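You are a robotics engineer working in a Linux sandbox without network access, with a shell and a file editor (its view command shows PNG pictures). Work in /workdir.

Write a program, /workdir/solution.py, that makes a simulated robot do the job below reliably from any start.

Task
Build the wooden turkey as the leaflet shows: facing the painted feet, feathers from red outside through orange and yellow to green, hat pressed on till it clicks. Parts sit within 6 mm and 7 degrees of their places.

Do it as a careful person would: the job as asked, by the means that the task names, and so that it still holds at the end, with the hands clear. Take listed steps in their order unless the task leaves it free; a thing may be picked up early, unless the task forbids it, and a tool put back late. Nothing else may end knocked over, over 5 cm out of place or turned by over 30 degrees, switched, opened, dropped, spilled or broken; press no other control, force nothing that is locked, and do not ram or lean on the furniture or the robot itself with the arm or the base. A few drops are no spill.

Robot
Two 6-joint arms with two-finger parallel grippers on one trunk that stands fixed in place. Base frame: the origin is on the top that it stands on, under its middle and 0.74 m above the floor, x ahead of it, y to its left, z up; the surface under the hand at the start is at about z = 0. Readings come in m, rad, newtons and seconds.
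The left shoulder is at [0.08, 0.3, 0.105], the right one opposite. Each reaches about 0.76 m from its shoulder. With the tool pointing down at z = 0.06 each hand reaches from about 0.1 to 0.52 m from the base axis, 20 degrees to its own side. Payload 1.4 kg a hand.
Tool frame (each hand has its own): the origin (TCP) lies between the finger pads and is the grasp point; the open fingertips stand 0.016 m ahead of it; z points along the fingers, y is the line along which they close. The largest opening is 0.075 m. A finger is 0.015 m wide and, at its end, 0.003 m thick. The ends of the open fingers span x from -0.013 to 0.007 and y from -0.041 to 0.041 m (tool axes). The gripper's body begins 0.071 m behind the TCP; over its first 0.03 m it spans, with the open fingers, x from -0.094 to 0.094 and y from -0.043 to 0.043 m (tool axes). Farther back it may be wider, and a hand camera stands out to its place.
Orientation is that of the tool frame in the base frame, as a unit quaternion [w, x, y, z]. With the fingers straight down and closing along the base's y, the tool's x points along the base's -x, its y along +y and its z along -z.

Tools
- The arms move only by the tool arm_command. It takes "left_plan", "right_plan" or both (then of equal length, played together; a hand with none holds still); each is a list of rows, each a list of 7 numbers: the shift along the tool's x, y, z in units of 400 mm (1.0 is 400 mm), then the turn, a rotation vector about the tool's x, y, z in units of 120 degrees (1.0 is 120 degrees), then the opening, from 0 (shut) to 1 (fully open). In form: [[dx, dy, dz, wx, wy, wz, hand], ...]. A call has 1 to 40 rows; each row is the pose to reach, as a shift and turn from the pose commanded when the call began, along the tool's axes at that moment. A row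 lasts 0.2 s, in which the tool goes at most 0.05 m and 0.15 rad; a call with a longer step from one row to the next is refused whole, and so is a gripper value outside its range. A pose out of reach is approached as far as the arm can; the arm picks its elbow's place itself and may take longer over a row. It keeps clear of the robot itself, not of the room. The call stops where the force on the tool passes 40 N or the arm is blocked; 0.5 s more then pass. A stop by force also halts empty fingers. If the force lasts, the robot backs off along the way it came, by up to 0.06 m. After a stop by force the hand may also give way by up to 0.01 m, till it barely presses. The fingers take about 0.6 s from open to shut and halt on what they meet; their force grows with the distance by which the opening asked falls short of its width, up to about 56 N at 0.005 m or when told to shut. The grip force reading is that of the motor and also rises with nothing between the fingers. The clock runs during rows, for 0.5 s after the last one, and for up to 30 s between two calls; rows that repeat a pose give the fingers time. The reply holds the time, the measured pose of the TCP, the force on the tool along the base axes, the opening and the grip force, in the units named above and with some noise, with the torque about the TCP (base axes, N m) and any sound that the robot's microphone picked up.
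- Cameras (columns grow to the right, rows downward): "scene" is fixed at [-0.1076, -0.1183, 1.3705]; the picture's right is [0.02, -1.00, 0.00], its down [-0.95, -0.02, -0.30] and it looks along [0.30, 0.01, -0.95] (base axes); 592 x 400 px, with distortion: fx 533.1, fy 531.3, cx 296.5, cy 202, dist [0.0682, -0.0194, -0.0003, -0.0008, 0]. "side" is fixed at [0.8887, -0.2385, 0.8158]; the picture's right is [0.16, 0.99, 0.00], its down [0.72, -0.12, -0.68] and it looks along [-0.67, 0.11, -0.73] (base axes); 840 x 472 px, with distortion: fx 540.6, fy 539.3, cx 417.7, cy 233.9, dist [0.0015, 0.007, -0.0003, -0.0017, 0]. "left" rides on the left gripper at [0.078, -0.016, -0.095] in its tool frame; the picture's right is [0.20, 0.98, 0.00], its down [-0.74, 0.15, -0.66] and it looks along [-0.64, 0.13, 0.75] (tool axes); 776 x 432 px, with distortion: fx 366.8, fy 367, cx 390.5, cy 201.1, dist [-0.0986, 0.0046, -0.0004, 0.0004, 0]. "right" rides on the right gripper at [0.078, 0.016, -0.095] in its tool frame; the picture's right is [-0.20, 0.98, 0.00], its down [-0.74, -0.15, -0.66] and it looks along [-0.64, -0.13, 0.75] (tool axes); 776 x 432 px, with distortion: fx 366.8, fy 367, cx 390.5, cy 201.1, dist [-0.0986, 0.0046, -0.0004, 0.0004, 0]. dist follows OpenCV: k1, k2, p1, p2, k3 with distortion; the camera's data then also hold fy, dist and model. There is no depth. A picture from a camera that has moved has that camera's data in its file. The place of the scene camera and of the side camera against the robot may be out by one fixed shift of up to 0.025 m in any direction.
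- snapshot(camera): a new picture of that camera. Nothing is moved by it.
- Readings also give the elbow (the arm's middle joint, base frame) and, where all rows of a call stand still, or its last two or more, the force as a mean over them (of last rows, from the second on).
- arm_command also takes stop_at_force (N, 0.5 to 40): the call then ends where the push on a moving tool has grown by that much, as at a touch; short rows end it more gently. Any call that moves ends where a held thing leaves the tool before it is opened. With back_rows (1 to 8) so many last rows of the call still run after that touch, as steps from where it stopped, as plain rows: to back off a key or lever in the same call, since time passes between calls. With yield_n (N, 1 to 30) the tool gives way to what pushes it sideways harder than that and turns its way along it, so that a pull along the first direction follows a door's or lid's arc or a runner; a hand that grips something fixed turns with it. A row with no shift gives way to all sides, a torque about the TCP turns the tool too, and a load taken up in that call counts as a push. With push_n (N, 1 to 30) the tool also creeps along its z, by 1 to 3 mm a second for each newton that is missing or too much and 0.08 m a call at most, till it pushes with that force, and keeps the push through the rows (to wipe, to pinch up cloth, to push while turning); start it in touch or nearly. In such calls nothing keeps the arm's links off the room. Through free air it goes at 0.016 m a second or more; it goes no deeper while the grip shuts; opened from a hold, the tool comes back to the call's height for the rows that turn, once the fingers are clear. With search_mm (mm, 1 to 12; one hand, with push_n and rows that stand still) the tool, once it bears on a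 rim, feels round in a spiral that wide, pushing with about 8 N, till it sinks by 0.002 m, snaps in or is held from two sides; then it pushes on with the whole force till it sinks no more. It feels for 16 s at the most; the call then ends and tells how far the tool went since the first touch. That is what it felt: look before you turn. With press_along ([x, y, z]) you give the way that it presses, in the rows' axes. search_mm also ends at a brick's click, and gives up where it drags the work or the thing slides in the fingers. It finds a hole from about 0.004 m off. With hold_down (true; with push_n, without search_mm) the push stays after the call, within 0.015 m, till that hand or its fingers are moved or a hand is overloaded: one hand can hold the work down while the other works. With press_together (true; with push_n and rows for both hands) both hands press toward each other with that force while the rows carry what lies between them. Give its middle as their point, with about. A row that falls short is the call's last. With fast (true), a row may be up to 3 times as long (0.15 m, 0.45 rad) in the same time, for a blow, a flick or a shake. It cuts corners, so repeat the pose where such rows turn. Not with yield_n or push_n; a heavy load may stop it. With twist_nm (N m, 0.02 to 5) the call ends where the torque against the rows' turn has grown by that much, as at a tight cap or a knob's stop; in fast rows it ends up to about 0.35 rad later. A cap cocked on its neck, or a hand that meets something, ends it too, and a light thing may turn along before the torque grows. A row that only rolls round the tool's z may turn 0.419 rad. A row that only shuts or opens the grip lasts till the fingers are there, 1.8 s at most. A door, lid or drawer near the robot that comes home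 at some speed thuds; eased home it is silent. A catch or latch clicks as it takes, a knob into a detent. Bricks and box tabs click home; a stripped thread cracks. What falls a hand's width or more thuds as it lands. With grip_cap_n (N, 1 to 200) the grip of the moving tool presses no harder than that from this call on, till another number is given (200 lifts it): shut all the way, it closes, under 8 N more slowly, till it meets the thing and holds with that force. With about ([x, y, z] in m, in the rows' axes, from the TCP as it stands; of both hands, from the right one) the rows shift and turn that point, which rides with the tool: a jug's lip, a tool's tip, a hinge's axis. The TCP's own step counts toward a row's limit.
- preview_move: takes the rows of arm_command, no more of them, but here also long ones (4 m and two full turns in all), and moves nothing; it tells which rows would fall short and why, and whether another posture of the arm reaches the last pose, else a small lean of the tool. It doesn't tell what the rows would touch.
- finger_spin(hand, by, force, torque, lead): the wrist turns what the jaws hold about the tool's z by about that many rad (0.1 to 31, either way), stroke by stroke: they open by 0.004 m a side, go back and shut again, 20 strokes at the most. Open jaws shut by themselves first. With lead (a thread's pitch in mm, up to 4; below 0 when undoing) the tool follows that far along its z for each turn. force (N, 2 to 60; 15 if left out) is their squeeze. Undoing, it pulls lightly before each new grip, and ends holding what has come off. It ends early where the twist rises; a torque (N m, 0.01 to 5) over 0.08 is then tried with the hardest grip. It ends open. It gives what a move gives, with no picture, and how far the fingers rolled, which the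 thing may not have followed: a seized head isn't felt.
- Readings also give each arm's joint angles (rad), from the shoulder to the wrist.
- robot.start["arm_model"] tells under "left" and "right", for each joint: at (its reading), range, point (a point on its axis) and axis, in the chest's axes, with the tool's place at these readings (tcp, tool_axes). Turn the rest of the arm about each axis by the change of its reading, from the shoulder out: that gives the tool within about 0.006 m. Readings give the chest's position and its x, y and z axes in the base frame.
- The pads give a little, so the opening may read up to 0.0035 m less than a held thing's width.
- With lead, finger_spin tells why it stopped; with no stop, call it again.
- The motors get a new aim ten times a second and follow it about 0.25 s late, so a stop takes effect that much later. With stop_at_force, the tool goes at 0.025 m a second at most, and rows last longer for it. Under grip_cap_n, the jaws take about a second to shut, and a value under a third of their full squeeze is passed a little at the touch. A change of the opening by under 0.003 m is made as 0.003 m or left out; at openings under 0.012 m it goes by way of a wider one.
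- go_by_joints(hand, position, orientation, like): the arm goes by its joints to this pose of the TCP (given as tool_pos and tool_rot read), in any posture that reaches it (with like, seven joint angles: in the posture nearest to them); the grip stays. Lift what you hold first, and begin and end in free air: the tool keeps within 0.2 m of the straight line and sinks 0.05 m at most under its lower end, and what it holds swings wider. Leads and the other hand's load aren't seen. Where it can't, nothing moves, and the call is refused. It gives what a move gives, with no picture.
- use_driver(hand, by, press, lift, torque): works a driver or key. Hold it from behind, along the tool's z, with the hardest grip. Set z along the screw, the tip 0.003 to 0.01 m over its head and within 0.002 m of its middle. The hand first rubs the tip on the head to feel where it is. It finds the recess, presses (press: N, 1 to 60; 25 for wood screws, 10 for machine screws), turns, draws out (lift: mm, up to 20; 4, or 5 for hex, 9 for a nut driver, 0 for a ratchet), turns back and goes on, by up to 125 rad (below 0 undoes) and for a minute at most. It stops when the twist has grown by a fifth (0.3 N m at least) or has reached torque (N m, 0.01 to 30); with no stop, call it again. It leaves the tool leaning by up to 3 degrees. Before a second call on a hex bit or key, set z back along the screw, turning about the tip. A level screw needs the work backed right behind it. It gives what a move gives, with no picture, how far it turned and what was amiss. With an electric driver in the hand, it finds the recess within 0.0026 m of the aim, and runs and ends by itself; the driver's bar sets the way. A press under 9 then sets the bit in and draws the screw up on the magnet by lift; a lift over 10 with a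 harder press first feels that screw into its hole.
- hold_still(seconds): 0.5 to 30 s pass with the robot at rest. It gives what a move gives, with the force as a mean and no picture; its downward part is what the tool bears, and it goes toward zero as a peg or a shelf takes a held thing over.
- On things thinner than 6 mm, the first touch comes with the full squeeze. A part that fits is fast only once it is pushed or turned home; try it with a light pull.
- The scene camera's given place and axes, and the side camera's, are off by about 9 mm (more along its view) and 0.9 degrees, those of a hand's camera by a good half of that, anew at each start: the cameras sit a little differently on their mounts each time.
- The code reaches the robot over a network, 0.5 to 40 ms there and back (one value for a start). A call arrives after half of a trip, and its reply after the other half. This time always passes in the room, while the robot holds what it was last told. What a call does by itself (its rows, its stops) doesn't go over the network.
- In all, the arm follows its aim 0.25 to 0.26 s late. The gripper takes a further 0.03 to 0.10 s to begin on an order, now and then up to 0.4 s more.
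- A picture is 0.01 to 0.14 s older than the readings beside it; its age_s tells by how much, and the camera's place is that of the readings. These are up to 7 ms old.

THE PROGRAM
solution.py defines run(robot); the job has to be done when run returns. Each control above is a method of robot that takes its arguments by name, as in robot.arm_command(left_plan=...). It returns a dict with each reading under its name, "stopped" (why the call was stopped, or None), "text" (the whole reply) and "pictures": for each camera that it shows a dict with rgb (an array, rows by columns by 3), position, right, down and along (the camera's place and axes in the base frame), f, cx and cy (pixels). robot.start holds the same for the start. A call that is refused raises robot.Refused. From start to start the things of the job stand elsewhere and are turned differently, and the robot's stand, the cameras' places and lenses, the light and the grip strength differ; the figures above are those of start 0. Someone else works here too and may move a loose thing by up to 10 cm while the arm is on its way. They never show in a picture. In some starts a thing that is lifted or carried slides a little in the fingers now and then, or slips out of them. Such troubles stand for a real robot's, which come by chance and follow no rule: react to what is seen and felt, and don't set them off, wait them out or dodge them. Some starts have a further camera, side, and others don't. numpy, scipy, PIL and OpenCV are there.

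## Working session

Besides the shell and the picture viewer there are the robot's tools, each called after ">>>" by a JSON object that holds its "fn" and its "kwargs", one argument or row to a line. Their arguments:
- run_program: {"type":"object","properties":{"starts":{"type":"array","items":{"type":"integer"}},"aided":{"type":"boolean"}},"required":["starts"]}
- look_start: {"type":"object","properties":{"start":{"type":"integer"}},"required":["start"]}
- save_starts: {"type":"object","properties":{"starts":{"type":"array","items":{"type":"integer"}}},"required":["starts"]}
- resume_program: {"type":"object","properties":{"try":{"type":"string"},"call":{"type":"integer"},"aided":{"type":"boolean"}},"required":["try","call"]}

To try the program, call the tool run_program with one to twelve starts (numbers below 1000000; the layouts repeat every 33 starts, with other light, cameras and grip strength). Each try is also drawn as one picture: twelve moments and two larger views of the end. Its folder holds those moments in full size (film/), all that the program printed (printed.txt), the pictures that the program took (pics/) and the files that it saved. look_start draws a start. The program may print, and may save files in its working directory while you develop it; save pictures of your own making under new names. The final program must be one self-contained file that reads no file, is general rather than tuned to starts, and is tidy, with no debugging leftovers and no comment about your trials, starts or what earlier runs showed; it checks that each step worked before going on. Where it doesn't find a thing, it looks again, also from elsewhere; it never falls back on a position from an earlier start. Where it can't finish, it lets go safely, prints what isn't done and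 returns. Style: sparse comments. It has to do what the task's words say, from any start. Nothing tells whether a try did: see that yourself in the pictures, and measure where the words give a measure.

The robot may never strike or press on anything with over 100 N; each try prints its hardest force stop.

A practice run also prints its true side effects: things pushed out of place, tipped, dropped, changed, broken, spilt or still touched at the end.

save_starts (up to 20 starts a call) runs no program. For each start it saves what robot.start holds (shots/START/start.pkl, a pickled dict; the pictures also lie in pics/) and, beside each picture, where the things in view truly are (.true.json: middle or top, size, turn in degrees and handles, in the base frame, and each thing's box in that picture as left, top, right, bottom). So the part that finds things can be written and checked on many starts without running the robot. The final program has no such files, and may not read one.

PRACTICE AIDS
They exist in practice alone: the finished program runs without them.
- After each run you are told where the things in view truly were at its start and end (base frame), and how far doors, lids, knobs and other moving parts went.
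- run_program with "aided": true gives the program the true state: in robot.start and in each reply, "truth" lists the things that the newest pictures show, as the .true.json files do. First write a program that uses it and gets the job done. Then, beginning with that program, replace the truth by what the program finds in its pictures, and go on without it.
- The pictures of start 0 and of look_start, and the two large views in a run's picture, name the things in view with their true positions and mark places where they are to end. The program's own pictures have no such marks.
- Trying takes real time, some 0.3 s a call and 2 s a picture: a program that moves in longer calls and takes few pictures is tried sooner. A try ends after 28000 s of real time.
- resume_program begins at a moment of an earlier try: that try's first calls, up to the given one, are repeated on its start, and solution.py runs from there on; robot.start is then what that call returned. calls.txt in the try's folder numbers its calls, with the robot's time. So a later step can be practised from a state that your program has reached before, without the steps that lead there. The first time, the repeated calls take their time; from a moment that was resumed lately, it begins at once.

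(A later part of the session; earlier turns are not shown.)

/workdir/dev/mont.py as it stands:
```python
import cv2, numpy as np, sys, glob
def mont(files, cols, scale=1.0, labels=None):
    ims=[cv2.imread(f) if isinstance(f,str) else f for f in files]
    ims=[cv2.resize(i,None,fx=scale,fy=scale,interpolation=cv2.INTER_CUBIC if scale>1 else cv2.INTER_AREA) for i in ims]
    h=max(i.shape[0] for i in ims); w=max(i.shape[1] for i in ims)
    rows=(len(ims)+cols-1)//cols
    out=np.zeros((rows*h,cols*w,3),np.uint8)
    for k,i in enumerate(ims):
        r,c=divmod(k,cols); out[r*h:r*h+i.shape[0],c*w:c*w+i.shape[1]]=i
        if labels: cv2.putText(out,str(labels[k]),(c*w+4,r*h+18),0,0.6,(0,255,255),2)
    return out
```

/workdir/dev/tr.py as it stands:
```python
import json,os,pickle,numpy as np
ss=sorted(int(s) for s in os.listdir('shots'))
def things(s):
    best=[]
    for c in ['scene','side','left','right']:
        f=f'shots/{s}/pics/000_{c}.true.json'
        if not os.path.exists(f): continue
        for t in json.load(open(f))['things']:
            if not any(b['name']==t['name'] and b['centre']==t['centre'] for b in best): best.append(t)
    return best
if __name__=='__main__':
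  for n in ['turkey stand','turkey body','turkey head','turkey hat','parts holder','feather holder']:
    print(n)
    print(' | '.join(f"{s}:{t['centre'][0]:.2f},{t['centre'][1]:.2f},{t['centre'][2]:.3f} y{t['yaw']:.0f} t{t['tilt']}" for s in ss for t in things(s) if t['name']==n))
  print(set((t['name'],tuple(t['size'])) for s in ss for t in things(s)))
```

>>> {"fn": "look_start", "kwargs": {
  "start": 12
}}

```text
t: 0.0
left_tool_pos: [0.3973, 0.2945, 0.117]
left_tool_rot: [-0.002, -0.002, 1.0, -0.004]
left_wrist_force: [0.3, -0.2, -0.3]
left_torque: [-0.01, -0.04, 0.0]
left_gripper_width: 0.075
left_gripper_force: 0.0
left_joint angles: [0.009, 0.431, 0.0, 1.332, 1.382, 1.562, 0.012]
left_elbow: [0.1901, 0.2989, 0.345]
right_tool_pos: [0.2225, -0.5069, 0.1248]
right_tool_rot: [-0.008, 0.006, 1.0, 0.0]
right_wrist_force: [-0.6, -0.1, 0.3]
right_torque: [0.01, 0.03, 0.01]
right_gripper_width: 0.075
right_gripper_force: 0.0
right_joint angles: [-0.782, 0.089, 0.0, 1.737, 1.328, 1.581, -0.77]
right_elbow: [0.0909, -0.3299, 0.3679]
chest position: [-0.0, -0.0001, 0.1051]
chest axes: [[1.0, 0.0, 0.0], [0.0, 1.0, 0.0], [0.0, 0.0, 1.0]]
pictures: runs/003_start12/pics/000_scene.png, runs/003_start12/pics/000_right.png, runs/003_start12/pics/000_left.png, runs/003_start12/pics/000_side.png
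```

```bash
cd /workdir; python3 -c "
import sys; sys.path.insert(0,'dev')
from mont import *
from tr import *
for s in ss:
    st=pickle.load(open(f'shots/{s}/start.pkl','rb'))
    print(s,st['left_tool_pos'],st['right_tool_pos'],{c:(p['rgb'].shape[:2],round(p['f'])) for c,p in st['pictures'].items()},[(t['centre'],t['yaw'],t['tilt']) for t in things(s) if 'leaf' in t['name']], st['chest position'])
"
```

```text
0 [0.3976, 0.294, 0.1262] [0.3983, -0.2937, 0.1092] {'scene': ((400, 592), 533), 'right': ((432, 776), 367), 'left': ((432, 776), 367), 'side': ((472, 840), 541)} [] [-0.0, -0.0, 0.105]
1 [0.3978, 0.294, 0.117] [0.3985, -0.2936, 0.1251] {'scene': ((400, 592), 344), 'right': ((432, 776), 367), 'left': ((432, 776), 367), 'side': ((472, 840), 584)} [] [-0.0001, 0.0001, 0.1049]
2 [0.3976, 0.2934, 0.1448] [0.4025, -0.2946, 0.136] {'scene': ((400, 592), 347), 'right': ((432, 776), 367), 'left': ((432, 776), 367), 'side': ((472, 840), 634)} [] [-0.0, -0.0, 0.1049]
3 [0.397, 0.2939, 0.1171] [0.2177, -0.5094, 0.1244] {'scene': ((400, 592), 392), 'right': ((432, 776), 367), 'left': ((432, 776), 367), 'side': ((472, 840), 596)} [] [-0.0001, -0.0, 0.1049]
4 [0.3979, 0.294, 0.1241] [0.3973, -0.2937, 0.1191] {'scene': ((400, 592), 533), 'right': ((432, 776), 367), 'left': ((432, 776), 367), 'side': ((472, 840), 634)} [] [0.0001, -0.0001, 0.105]
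5 [0.3984, 0.2942, 0.1145] [0.398, -0.2937, 0.1246] {'scene': ((400, 592), 459), 'right': ((432, 776), 367), 'left': ((432, 776), 367), 'side': ((472, 840), 634)} [([0.576, -0.16, 0.133], -91.0, 0)] [0.0001, -0.0002, 0.1051]
6 [0.3971, 0.2936, 0.1249] [0.3955, -0.2943, 0.129] {'scene': ((400, 592), 522), 'right': ((432, 776), 367), 'left': ((432, 776), 367), 'side': ((472, 840), 462)} [] [0.0, -0.0001, 0.1051]
8 [0.3973, 0.2976, 0.1101] [0.2719, -0.4575, 0.124] {'scene': ((400, 592), 446), 'right': ((432, 776), 367), 'left': ((432, 776), 367), 'side': ((472, 840), 634)} [] [-0.0001, 0.0001, 0.1049]
9 [0.3978, 0.2933, 0.1168] [0.3976, -0.2947, 0.1242] {'scene': ((400, 592), 393), 'right': ((432, 776), 367), 'left': ((432, 776), 367), 'side': ((472, 840), 634)} [([0.582, -0.143, 0.133], -88.0, 0)] [-0.0001, -0.0, 0.1051]
10 [0.3985, 0.2939, 0.113] [0.3984, -0.2943, 0.1244] {'scene': ((400, 592), 389), 'right': ((432, 776), 367), 'left': ((432, 776), 367), 'side': ((472, 840), 634)} [([0.674, -0.216, 0.133], -91.0, 0)] [-0.0001, -0.0001, 0.1049]
11 [0.388, 0.2206, 0.1276] [0.2314, -0.4995, 0.125] {'scene': ((400, 592), 346), 'right': ((432, 776), 367), 'left': ((432, 776), 367), 'side': ((472, 840), 579)} [] [0.0, -0.0001, 0.1051]
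12 [0.3973, 0.2945, 0.117] [0.2225, -0.5069, 0.1248] {'scene': ((400, 592), 471), 'right': ((432, 776), 367), 'left': ((432, 776), 367), 'side': ((472, 840), 529)} [] [-0.0, -0.0001, 0.1051]
13 [0.3977, 0.2944, 0.1172] [0.2148, -0.5118, 0.1245] {'scene': ((400, 592), 533), 'right': ((432, 776), 367), 'left': ((432, 776), 367), 'side': ((472, 840), 483)} [] [0.0001, -0.0002, 0.1052]
14 [0.3971, 0.2938, 0.1274] [0.3975, -0.2938, 0.1258] {'scene': ((400, 592), 352), 'right': ((432, 776), 367), 'left': ((432, 776), 367), 'side': ((472, 840), 574)} [] [0.0, 0.0002, 0.105]
15 [0.3975, 0.2949, 0.1307] [0.3953, -0.2937, 0.1258] {'scene': ((400, 592), 445), 'right': ((432, 776), 367), 'left': ((432, 776), 367), 'side': ((472, 840), 634)} [] [-0.0002, -0.0001, 0.1052]
16 [0.388, 0.2208, 0.1326] [0.4009, -0.2949, 0.1356] {'scene': ((400, 592), 410), 'right': ((432, 776), 367), 'left': ((432, 776), 367), 'side': ((472, 840), 407)} [] [0.0, -0.0, 0.1049]
17 [0.3975, 0.2952, 0.112] [0.3987, -0.2943, 0.1246] {'scene': ((400, 592), 393), 'right': ((432, 776), 367), 'left': ((432, 776), 367), 'side': ((472, 840), 634)} [] [0.0002, -0.0001, 0.105]
18 [0.3966, 0.2984, 0.1211] [0.3057, -0.2943, 0.1271] {'scene': ((400, 592), 359), 'right': ((432, 776), 367), 'left': ((432, 776), 367), 'side': ((472, 840), 634)} [] [0.0, 0.0001, 0.1049]
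20 [0.3869, 0.2206, 0.119] [0.3985, -0.2941, 0.1239] {'scene': ((400, 592), 327), 'right': ((432, 776), 367), 'left': ((432, 776), 367), 'side': ((472, 840), 634)} [([0.604, -0.177, 0.133], -83.0, 0)] [0.0001, -0.0, 0.1049]
21 [0.3976, 0.2947, 0.1272] [0.3976, -0.2937, 0.1212] {'scene': ((400, 592), 511), 'right': ((432, 776), 367), 'left': ((432, 776), 367), 'side': ((472, 840), 605)} [] [0.0001, -0.0001, 0.1051]
22 [0.3054, 0.2948, 0.1284] [0.3967, -0.2942, 0.1224] {'scene': ((400, 592), 430), 'right': ((432, 776), 367), 'left': ((432, 776), 367), 'side': ((472, 840), 583)} [] [-0.0001, -0.0001, 0.1051]
23 [0.3986, 0.2941, 0.1178] [0.3972, -0.2943, 0.1251] {'scene': ((400, 592), 533), 'right': ((432, 776), 367), 'left': ((432, 776), 367), 'side': ((472, 840), 634)} [([0.621, -0.263, 0.133], -90.0, 0)] [0.0001, 0.0001, 0.1051]
24 [0.3975, 0.2944, 0.1173] [0.3978, -0.2943, 0.1248] {'scene': ((400, 592), 386), 'right': ((432, 776), 367), 'left': ((432, 776), 367), 'side': ((472, 840), 634)} [([0.579, -0.17, 0.133], -82.0, 0)] [-0.0002, -0.0001, 0.1049]
25 [0.3979, 0.2942, 0.1183] [0.3977, -0.2946, 0.1251] {'scene': ((400, 592), 374), 'right': ((432, 776), 367), 'left': ((432, 776), 367), 'side': ((472, 840), 604)} [([0.676, 0.244, 0.133], -90.0, 0)] [0.0001, 0.0001, 0.1051]
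27 [0.3952, 0.2943, 0.1222] [0.1981, -0.5211, 0.1252] {'scene': ((400, 592), 411), 'right': ((432, 776), 367), 'left': ((432, 776), 367), 'side': ((472, 840), 634)} [] [-0.0001, 0.0002, 0.105]
28 [0.3982, 0.2941, 0.1173] [0.3983, -0.294, 0.1247] {'scene': ((400, 592), 502), 'right': ((432, 776), 367), 'left': ((432, 776), 367), 'side': ((472, 840), 528)} [([0.614, -0.257, 0.133], -89.0, 0)] [0.0001, 0.0, 0.1051]
29 [0.3986, 0.2935, 0.1126] [0.3979, -0.2944, 0.1281] {'scene': ((400, 592), 290), 'right': ((432, 776), 367), 'left': ((432, 776), 367), 'side': ((472, 840), 634)} [([0.615, 0.306, 0.133], -89.0, 0)] [-0.0, -0.0001, 0.105]
30 [0.3983, 0.2944, 0.1327] [0.3123, -0.294, 0.1352] {'scene': ((400, 592), 398), 'right': ((432, 776), 367), 'left': ((432, 776), 367), 'side': ((472, 840), 634)} [] [0.0, 0.0, 0.1051]
40 [0.1705, 0.5337, 0.1242] [0.3981, -0.2945, 0.1251] {'scene': ((400, 592), 386), 'right': ((432, 776), 367), 'left': ((432, 776), 367), 'side': ((472, 840), 634)} [] [-0.0001, -0.0001, 0.105]
52 [0.1819, 0.5244, 0.1231] [0.3983, -0.2951, 0.1337] {'scene': ((400, 592), 459), 'right': ((432, 776), 367), 'left': ((432, 776), 367), 'side': ((472, 840), 532)} [] [0.0, 0.0001, 0.105]
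```

```bash
cd /workdir; python3 -c "
import sys; sys.path.insert(0,'dev')
from mont import *
cv2.imwrite('dev/a.png',mont([f'runs/003_start12/pics/000_{c}.png' for c in ['scene','side','left','right']],2,1.0))
i=cv2.imread('shots/8/pics/000_scene.png')[0:130,205:410]
j=cv2.imread('shots/13/pics/000_scene.png')[0:115,230:470]
cv2.imwrite('dev/b.png',mont([i,j],1,6))
cv2.imwrite('dev/c.png',mont([f'shots/{s}/pics/000_side.png' for s in [4,21,23,27,29,52]],2,1))
"; ls runs/ runs/*
```

```text
runs/:
003_start12

runs/003_start12:
pics
```

View /workdir/dev/a.png

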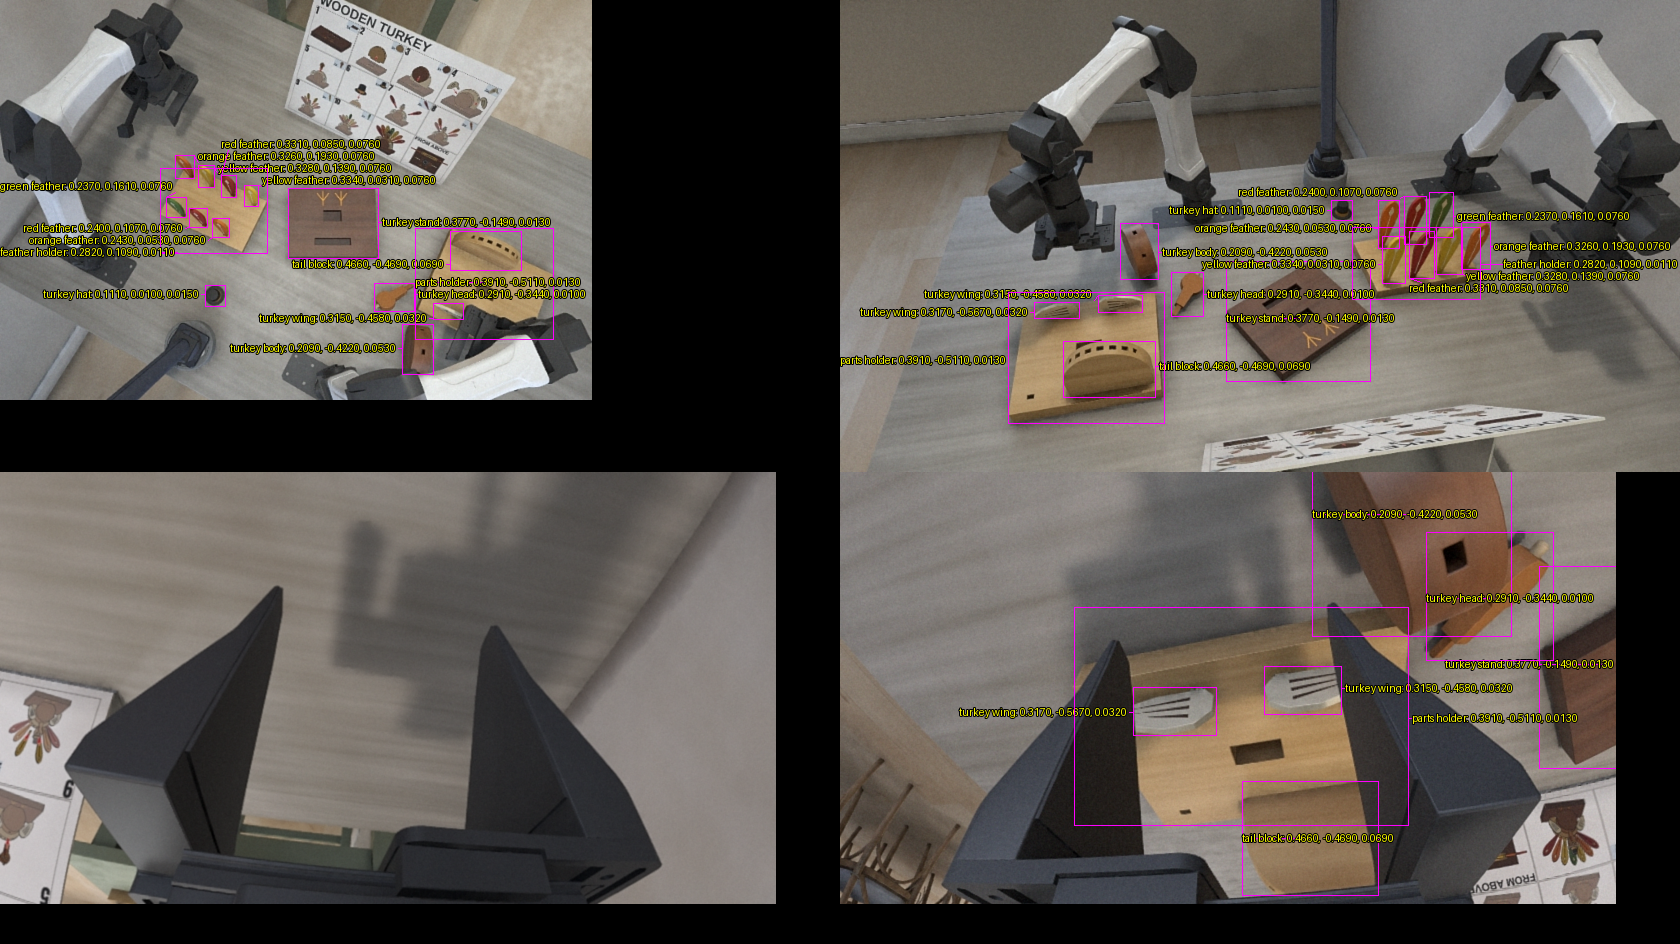

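View /workdir/dev/b.png

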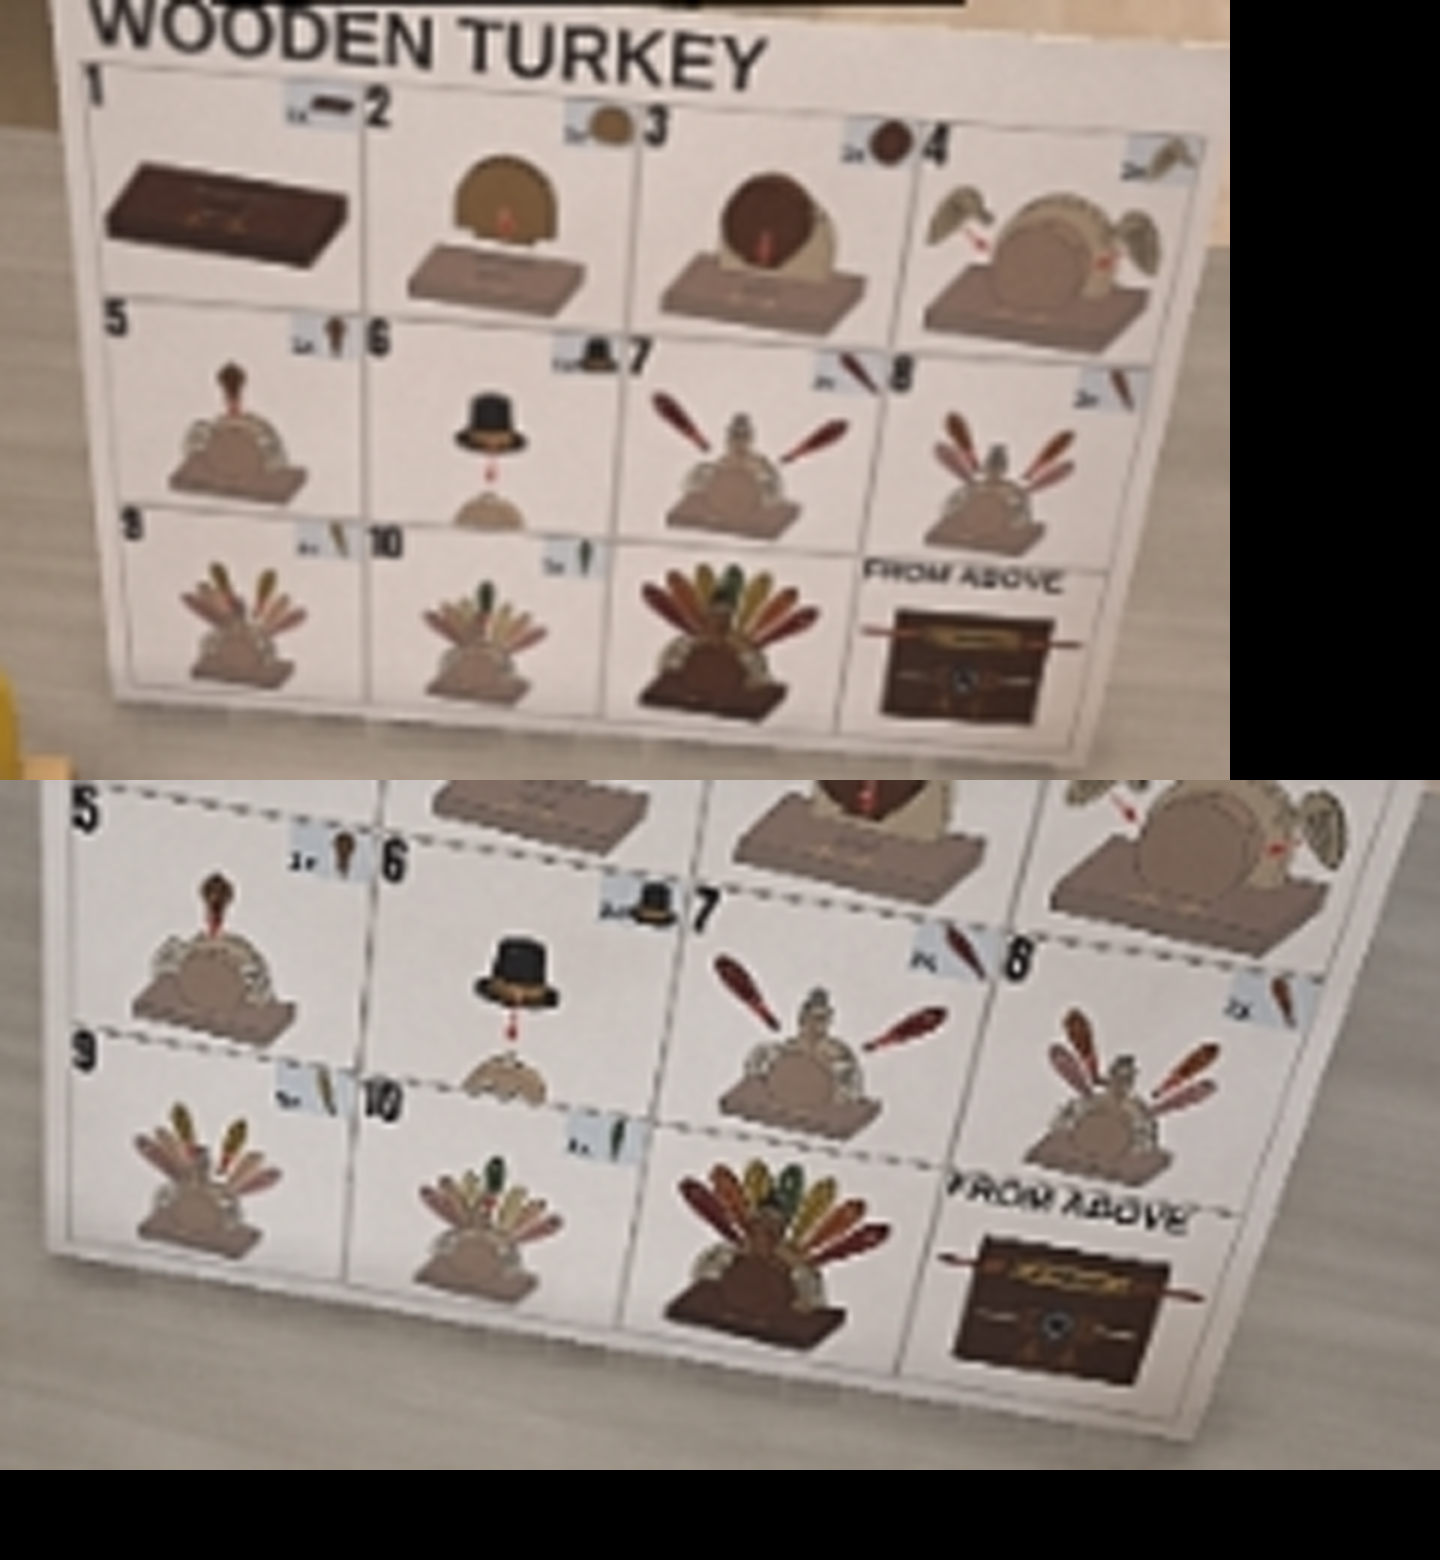

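View /workdir/dev/c.png

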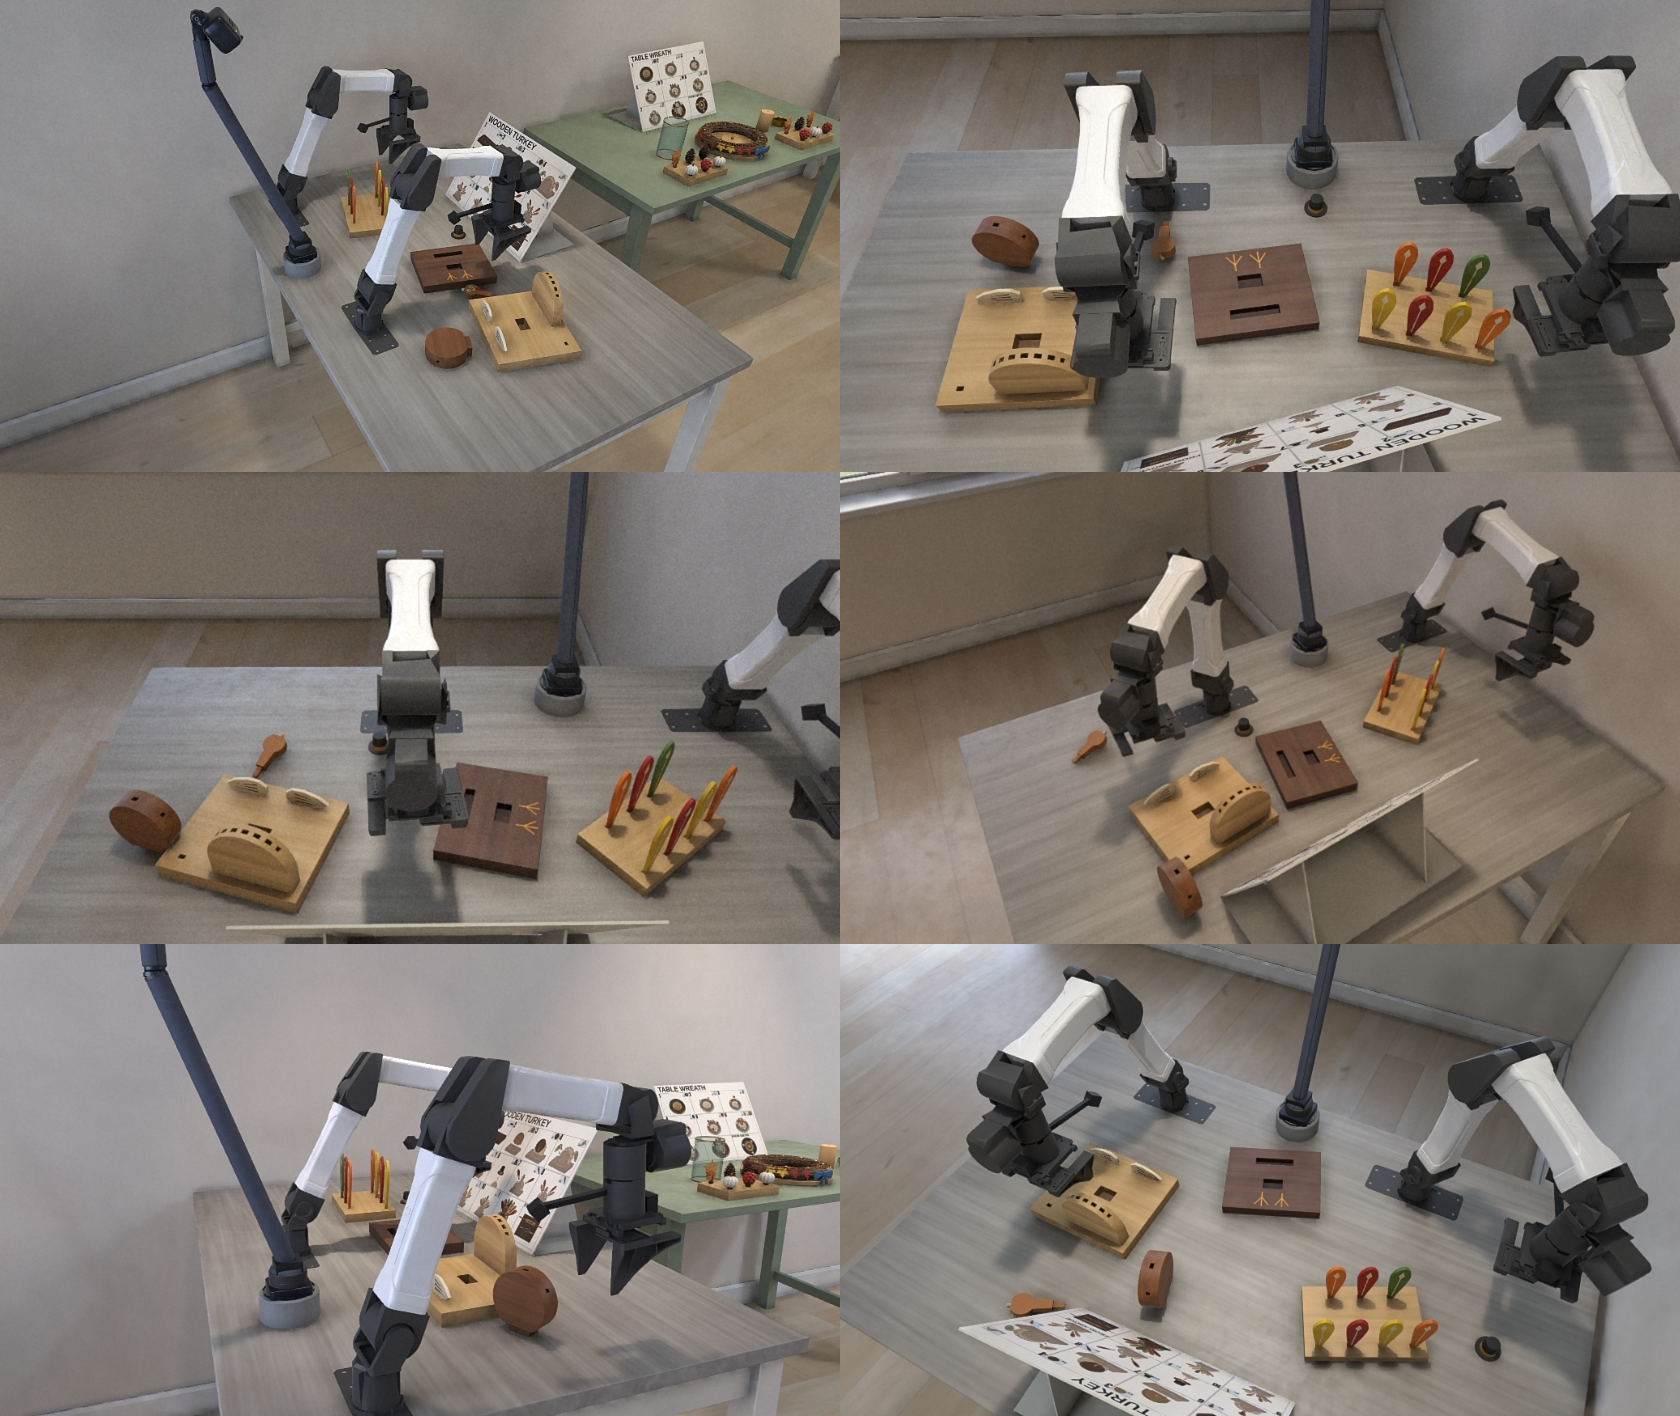

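```bash
cd /workdir; cat > solution.py <<'E'
import os, sys, time, pickle
import numpy as np
def run(robot):
    print(os.getcwd(), os.listdir('.'), os.path.exists('/workdir/dev'), os.cpu_count(), sys.version)
    print([a for a in dir(robot) if not a.startswith('_')])
    print(robot.start.get('truth'))
    t=time.time()
    r=robot.arm_command(right_plan=[[0,0,-0.02/0.4,0,0,0,1]]*3)
    print(time.time()-t, r['text'], list(r.keys()), list(r['pictures'].keys()))
    t=time.time()
    r=robot.snapshot(camera='right')
    print(time.time()-t, r['text'], list(r.keys()), list(r['pictures'].keys()))
    t=time.time()
    r=robot.preview_move(right_plan=[[0,0,-0.2/0.4,0,0,0,1]])
    print(time.time()-t, r['text'], list(r.keys()))
    t=time.time()
    r=robot.go_by_joints(hand='right',position=[0.35,-0.15,0.2],orientation=[0.5,0,0.866,0])
    print(time.time()-t, r['text'], list(r.keys()))
    t=time.time()
    r=robot.snapshot(camera='right')
    print(time.time()-t)
    t=time.time()
    r=robot.hold_still(seconds=1)
    print(time.time()-t, r['text'])
    t=time.time(); a=np.random.rand(1000,1000); 
    for i in range(10): a@a
    print('mm',time.time()-t)
    t=time.time(); s=0
    for i in range(5000000): s+=i
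    print('loop',time.time()-t)
E
python3 -c "
import time,numpy as np
t=time.time(); a=np.random.rand(1000,1000); 
for i in range(10): a@a
print('mm',time.time()-t)
def f():
    t=time.time(); s=0
    for i in range(5000000): s+=i
    print('loop',time.time()-t)
f()
"; free -g; df -h /workdir
```

```text
mm 0.20648837089538574
loop 0.17746353149414062
               total        used        free      shared  buff/cache   available
Mem:               3           0           3           0           0           3
Swap:              0           0           0
Filesystem      Size  Used Avail Use% Mounted on
/dev/vda        252G  1.6G   80G   2% /
```

>>> {"fn": "run_program", "kwargs": {
  "starts": [0],
  "aided": true
}}

```text
start 0: the program ran to its end; ended at 4 s after 6 calls; force stops 0; side effects: none; picture: runs/004_start0/film.png
truly, at the start (base frame, m): turkey stand middle [0.328, -0.109, 0.013], turned 173.0 degrees; tail block middle [0.464, -0.456, 0.069], turned -95.0 degrees; turkey body middle [0.202, -0.429, 0.053], turned 127.0 degrees; turkey wing middle [0.316, -0.429, 0.032], turned 85.0 degrees; turkey wing middle [0.306, -0.537, 0.032], turned -95.0 degrees; turkey head middle [0.15, -0.488, 0.009], turned 29.0 degrees; red feather middle [0.235, 0.199, 0.076], turned -117.0 degrees; orange feather middle [0.351, 0.231, 0.076], turned -117.0 degrees; yellow feather middle [0.279, 0.086, 0.076], turned -117.0 degrees; green feather middle [0.253, 0.244, 0.076], turned -117.0 degrees; yellow feather middle [0.327, 0.183, 0.076], turned -117.0 degrees; orange feather middle [0.21, 0.151, 0.076], turned -117.0 degrees; red feather middle [0.303, 0.134, 0.076], turned -117.0 degrees; turkey hat middle [0.17, -0.149, 0.015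], turned 123.0 degrees; feather holder middle [0.272, 0.18, 0.011], turned -117.0 degrees; parts holder middle [0.386, -0.49, 0.013], turned -95.0 degrees
truly, at the end (base frame, m): turkey stand middle [0.328, -0.109, 0.013], turned 173.0 degrees; tail block middle [0.464, -0.456, 0.069], turned -95.0 degrees; turkey body middle [0.202, -0.429, 0.053], turned 127.0 degrees; turkey wing middle [0.316, -0.429, 0.032], turned 85.0 degrees; turkey wing middle [0.306, -0.537, 0.032], turned -95.0 degrees; turkey head middle [0.15, -0.488, 0.009], turned 29.0 degrees; red feather middle [0.235, 0.199, 0.076], turned -117.0 degrees; orange feather middle [0.351, 0.231, 0.076], turned -117.0 degrees; yellow feather middle [0.279, 0.086, 0.076], turned -117.0 degrees; green feather middle [0.253, 0.244, 0.076], turned -117.0 degrees; yellow feather middle [0.327, 0.183, 0.076], turned -117.0 degrees; orange feather middle [0.21, 0.151, 0.076], turned -117.0 degrees; red feather middle [0.303, 0.134, 0.076], turned -117.0 degrees; turkey hat middle [0.17, -0.149, 0.015], turned 123.0 degrees; feather holder middle [0.272, 0.18, 0.011], turned -117.0 degrees; turkey leaflet middle [0.643, -0.107, 0.133], turned -89.0 degrees
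int angles', 'right_elbow', "right joints allow a turn about the tool's z of", 'chest position', 'chest axes', 'truth', 'pictures'] []
0.6721844673156738 taken ['stopped', 'text', 'taken', 'truth', 'pictures'] ['right']
0.09787344932556152 right hand would fall short: row 1 (row 1: joint 4 at its end (1 is at the shoulder); short by 0.177 m and 0.0 rad; no clear posture reaches the last pose from here) ['stopped', 'text', 'right hand would fall short', 'truth', 'pictures']
0.7320375442504883 t: 2.5
left_tool_pos: [0.3977, 0.2937, 0.1262]
left_tool_rot: [-0.002, -0.002, 1.0, -0.005]
left_wrist_force: [0.4, 0.7, 0.3]
left_torque: [-0.03, -0.01, -0.02]
left_gripper_width: 0.0749
left_gripper_force: 0.1
left_joint angles: [0.012, 0.435, 0.0, 1.288, 1.421, 1.56, 0.014]
left_elbow: [0.1911, 0.298, 0.3439]
right_tool_pos: [0.3418, -0.1521, 0.1917]
right_tool_rot: [0.469, -0.032, 0.883, -0.009]
right_wrist_force: [0.9, 1.6, 0.4]
right_torque: [-0.06, 0.02, 0.02]
right_gripper_width: 0.0749
right_gripper_force: 0.1
right_joint angles: [0.723, -0.396, 0.0, 2.121, 0.572, 2.138, 0.389]
right_elbow: [-0.0011, -0.354, 0.349]
chest position: [-0.0, -0.0, 0.105]
chest axes: [[1.0, 0.0, 0.0], [0.0, 1.0, 0.0], [0.0, 0.0, 1.0]] ['stopped', 'text', 't', 'left_tool_pos', 'left_tool_rot', 'left_wrist_force', 'left_torque', 'left_gripper_width', 'left_gripper_force', 'left_joint angles', 'left_elbow', 'right_tool_pos', 'right_tool_rot', 'right_wrist_force', 'right_torque', 'right_gripper_width', 'right_gripper_force', 'right_joint angles', 'right_elbow', 'chest position', 'chest axes', 'truth', 'pictures']
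0.6577732563018799
0.7194700241088867 t: 4.1
left_tool_pos: [0.3977, 0.2937, 0.1262]
left_tool_rot: [-0.002, -0.002, 1.0, -0.005]
left_wrist_force: [0.5, 0.5, 0.2]
left_mean force: [0.14, -0.07, -0.05]
left_torque: [-0.01, 0.01, -0.02]
left_gripper_width: 0.0749
left_gripper_force: 0.1
left_joint angles: [0.012, 0.435, 0.0, 1.288, 1.421, 1.56, 0.014]
left_elbow: [0.1911, 0.298, 0.3439]
right_tool_pos: [0.3501, -0.1501, 0.2001]
right_tool_rot: [0.493, -0.007, 0.87, -0.004]
right_wrist_force: [0.5, 0.0, 1.7]
right_mean force: [0.8, 0.63, 1.41]
right_torque: [-0.08, 0.06, 0.04]
right_gripper_width: 0.0749
right_gripper_force: 0.0
right_joint angles: [0.724, -0.396, 0.0, 2.124, 0.518, 2.175, 0.412]
right_elbow: [-0.0011, -0.354, 0.349]
chest position: [-0.0, -0.0, 0.105]
chest axes: [[1.0, 0.0, 0.0], [0.0, 1.0, 0.0], [0.0, 0.0, 1.0]]
mm 0.3038933277130127
loop 0.16837692260742188
```

```bash
cd /workdir; ls -R runs/004_start0; head -c 700 runs/004_start0/printed.txt; echo; echo ...; grep -v "^left" runs/004_start0/printed.txt | sed -n 4,22p | cut -c1-400; cat runs/004_start0/calls.txt; ls runs/004_start0/film | head
```

```text
runs/004_start0:
calls.txt
film
film.png
pics
printed.txt
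solution.py

runs/004_start0/film:
00_0s.png
01_0s.png
02_0s.png
03_0s.png
04_0s.png
05_0s.png
06_4s.png
07_4s.png
08_4s.png
09_4s.png
10_4s.png
11_4s.png

runs/004_start0/pics:
000_left.json
000_left.png
000_right.json
000_right.png
000_scene.json
000_scene.png
000_side.json
000_side.png
002_right.json
002_right.png
005_right.json
005_right.png
/workdir/runs/004_start0 ['.link', 'solution.py', 'printed.txt', 'pics'] True 2 3.13.15 (main, Aug  5 2026, 12:25:43) [GCC 15.3.0]
['Refused', 'start']
[{'name': 'turkey stand', 'centre': [0.328, -0.109, 0.013], 'size': [0.2, 0.16, 0.026], 'yaw': 173.0, 'tilt': 0, 'foot_top_z': [0.0, 0.026]}, {'name': 'tail block', 'centre': [0.464, -0.456, 0.069], 'size': [0.13, 0.024, 0.114], 'yaw': -95.0, 'tilt': 0, 'foot_top_z': [0.012, 0.126]}, {'name': 'turkey body', 'centre': [0.202, -0.429, 0.053], 'size': [0.1, 0.036, 0.106], 'yaw': 127.0, 'tilt': 0, 'foot_top_z': [0.0, 0.106]}, {'name': 'turkey wing', 'centre': [0.316, -0.429, 0.032], 'size': [0.075, 0.006, 0.054], 'yaw': 85.0, 'tilt': 0, 'foot_top
...
0.7358276844024658 t: 1.2
right_tool_pos: [0.3975, -0.2934, 0.127]
right_tool_rot: [-0.001, 0.001, 1.0, 0.005]
right_wrist_force: [-2.4, -0.6, -1.6]
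right_mean force: [-1.92, 0.11, -1.47]
right_torque: [-0.01, -0.01, 0.02]
right_gripper_width: 0.0749
right_gripper_force: 0.1
right_joint angles: [0.012, 0.431, 0.0, 1.292, 1.421, 1.56, 0.016]
right_elbow: [0.1899, -0.298, 0.345]
right joints allow a turn about the tool's z of: [2.094, -2.094]
chest position: [-0.0, -0.0, 0.105]
chest axes: [[1.0, 0.0, 0.0], [0.0, 1.0, 0.0], [0.0, 0.0, 1.0]] ['stopped', 'text', 't', 'left_tool_pos', 'left_tool_rot', 'left_wrist_force', 'left_mean force', 'left_torque', 'left_gripper_width', 'left_gripper_force', 'left_joint angles', 'left_elbow', 'right_tool_pos', 'right_tool_rot', 'right_wrist_force', 'right_mean force', 'right_torque', 'right_gripper_width', 'right_gripper_force', 'righ
0.6721844673156738 taken ['stopped', 'text', 'taken', 'truth', 'pictures'] ['right']
0.09787344932556152 right hand would fall short: row 1 (row 1: joint 4 at its end (1 is at the shoulder); short by 0.177 m and 0.0 rad; no clear posture reaches the last pose from here) ['stopped', 'text', 'right hand would fall short', 'truth', 'pictures']
0.7320375442504883 t: 2.5
right_tool_pos: [0.3418, -0.1521, 0.1917]
right_tool_rot: [0.469, -0.032, 0.883, -0.009]
right_wrist_force: [0.9, 1.6, 0.4]
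1 1.2 s arm_command
2 1.2 s snapshot
3 1.2 s preview_move
4 2.5 s go_by_joints
5 2.6 s snapshot
6 4.1 s hold_still
00_0s.png
01_0s.png
02_0s.png
03_0s.png
04_0s.png
05_0s.png
06_4s.png
07_4s.png
08_4s.png
09_4s.png
```

View /workdir/runs/004_start0/film.png

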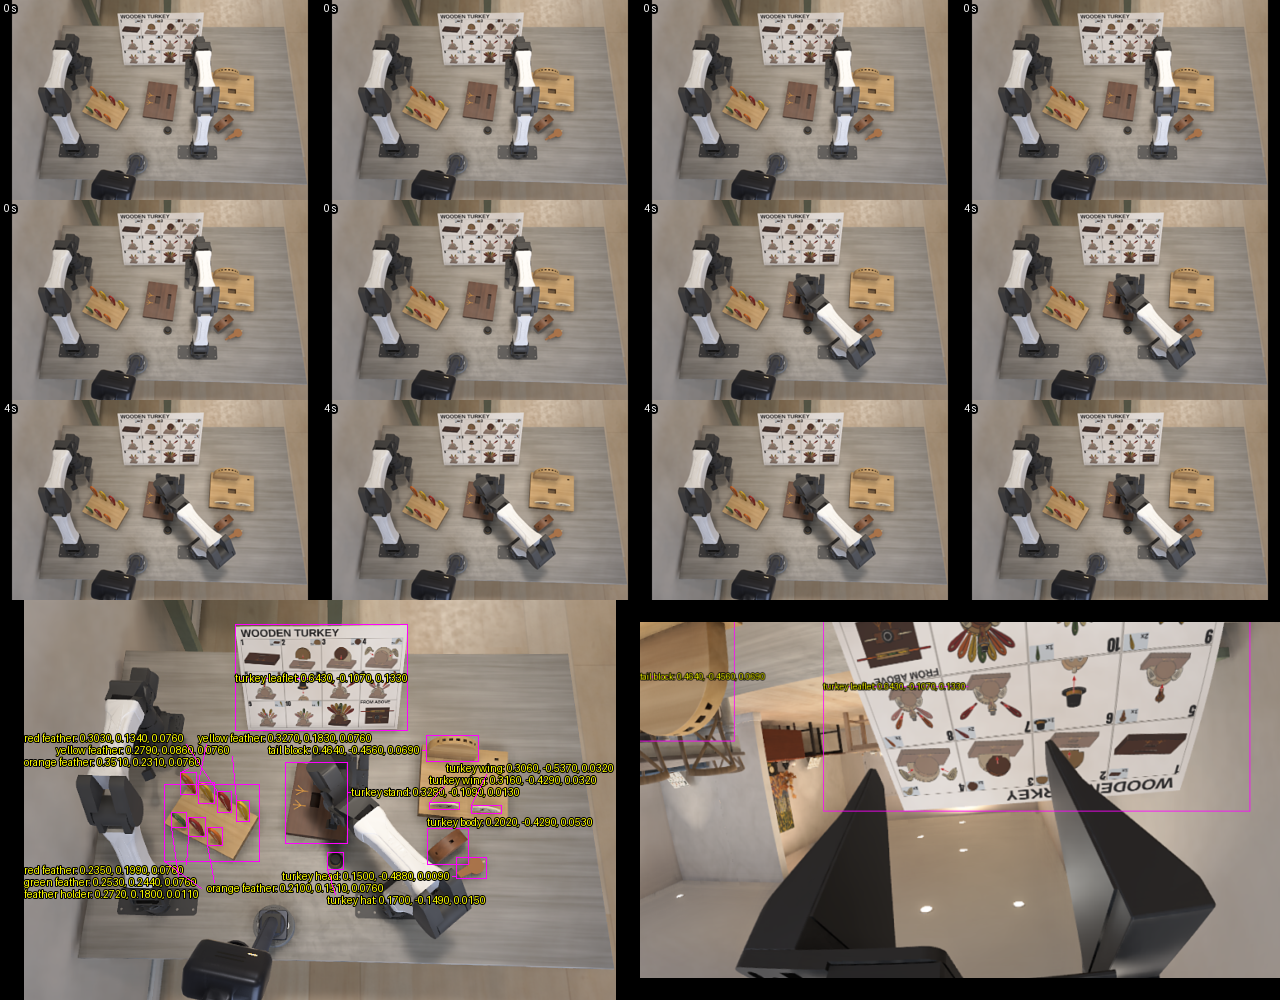

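```bash
cd /workdir; mkdir -p src; cat > dev/k0.py <<'E'
import pickle,numpy as np
from scipy.spatial.transform import Rotation as Ro
np.set_printoptions(precision=4,suppress=True,linewidth=150)
for s in [0,12,40]:
  m=pickle.load(open(f'shots/{s}/start.pkl','rb'))['arm_model']
  for h in ['left','right']:
    a=m[h]; P=np.array(a['point']);A=np.array(a['axis']);q=np.array(a['at'])
    T=np.eye(4); out=[]
    for i in [0,1,3,4,5,6]:
        out.append((T[:3,:3]@P[i]+T[:3,3],T[:3,:3]@A[i]))
        tgt=np.pi/2 if i==5 else 0
        R=Ro.from_rotvec(A[i]/np.linalg.norm(A[i])*(tgt-q[i])).as_matrix(); E=np.eye(4);E[:3,:3]=R;E[:3,3]=P[i]-R@P[i]; T=T@E
    if s==0:
        for o in out: print(h,o)
    print(h,T[:3,:3]@a['tcp']+T[:3,3], (T[:3,:3]@np.array(a['tool_axes']).T).ravel())
E
python3 dev/k0.py
```

```text
left (array([ 0.06  ,  0.3   , -0.0409]), array([ 0.,  0., -1.]))
left (array([0.08, 0.3 , 0.  ]), array([-0.,  1.,  0.]))
left (array([0.08 , 0.3  , 0.264]), array([-0.,  1.,  0.]))
left (array([0.02 , 0.3  , 0.509]), array([-0.,  1.,  0.]))
left (array([-0.0195,  0.3   ,  0.583 ]), array([-1.    , -0.    , -0.0001]))
left (array([0.02  , 0.3   , 0.6183]), array([ 0.0001, -0.    , -1.    ]))
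left [0.064  0.3    0.7493] [ 1.     -0.0001 -0.0001  0.0002  1.      0.      0.     -0.0001  1.    ]
right (array([ 0.06  , -0.3   , -0.0409]), array([0., 0., 1.]))
right (array([ 0.08  , -0.2999, -0.    ]), array([0., 1., 0.]))
right (array([ 0.08 , -0.3  ,  0.264]), array([ 0.,  1., -0.]))
right (array([ 0.02  , -0.2999,  0.5091]), array([ 0.,  1., -0.]))
right (array([-0.0195, -0.3   ,  0.5831]), array([ 1.    , -0.    , -0.0001]))
right (array([ 0.0201, -0.3   ,  0.6184]), array([ 0.    , -0.0001,  1.    ]))
right [ 0.064  -0.3     0.7493] [ 1.      0.0001  0.     -0.      1.     -0.0001 -0.0001  0.0001  1.    ]
left [0.064  0.2999 0.7493] [ 1.     -0.0002 -0.0001  0.0001  1.0001 -0.0001  0.0001  0.0001  1.0001]
right [ 0.064  -0.3     0.7494] [ 1.     -0.      0.0001  0.      1.     -0.0001 -0.0001  0.0001  1.    ]
left [0.064  0.3    0.7494] [ 1.     -0.      0.0001  0.0001  1.     -0.     -0.      0.      1.    ]
right [ 0.064  -0.3     0.7493] [ 1.      0.0001  0.     -0.0001  1.      0.     -0.0001 -0.0001  1.    ]
```

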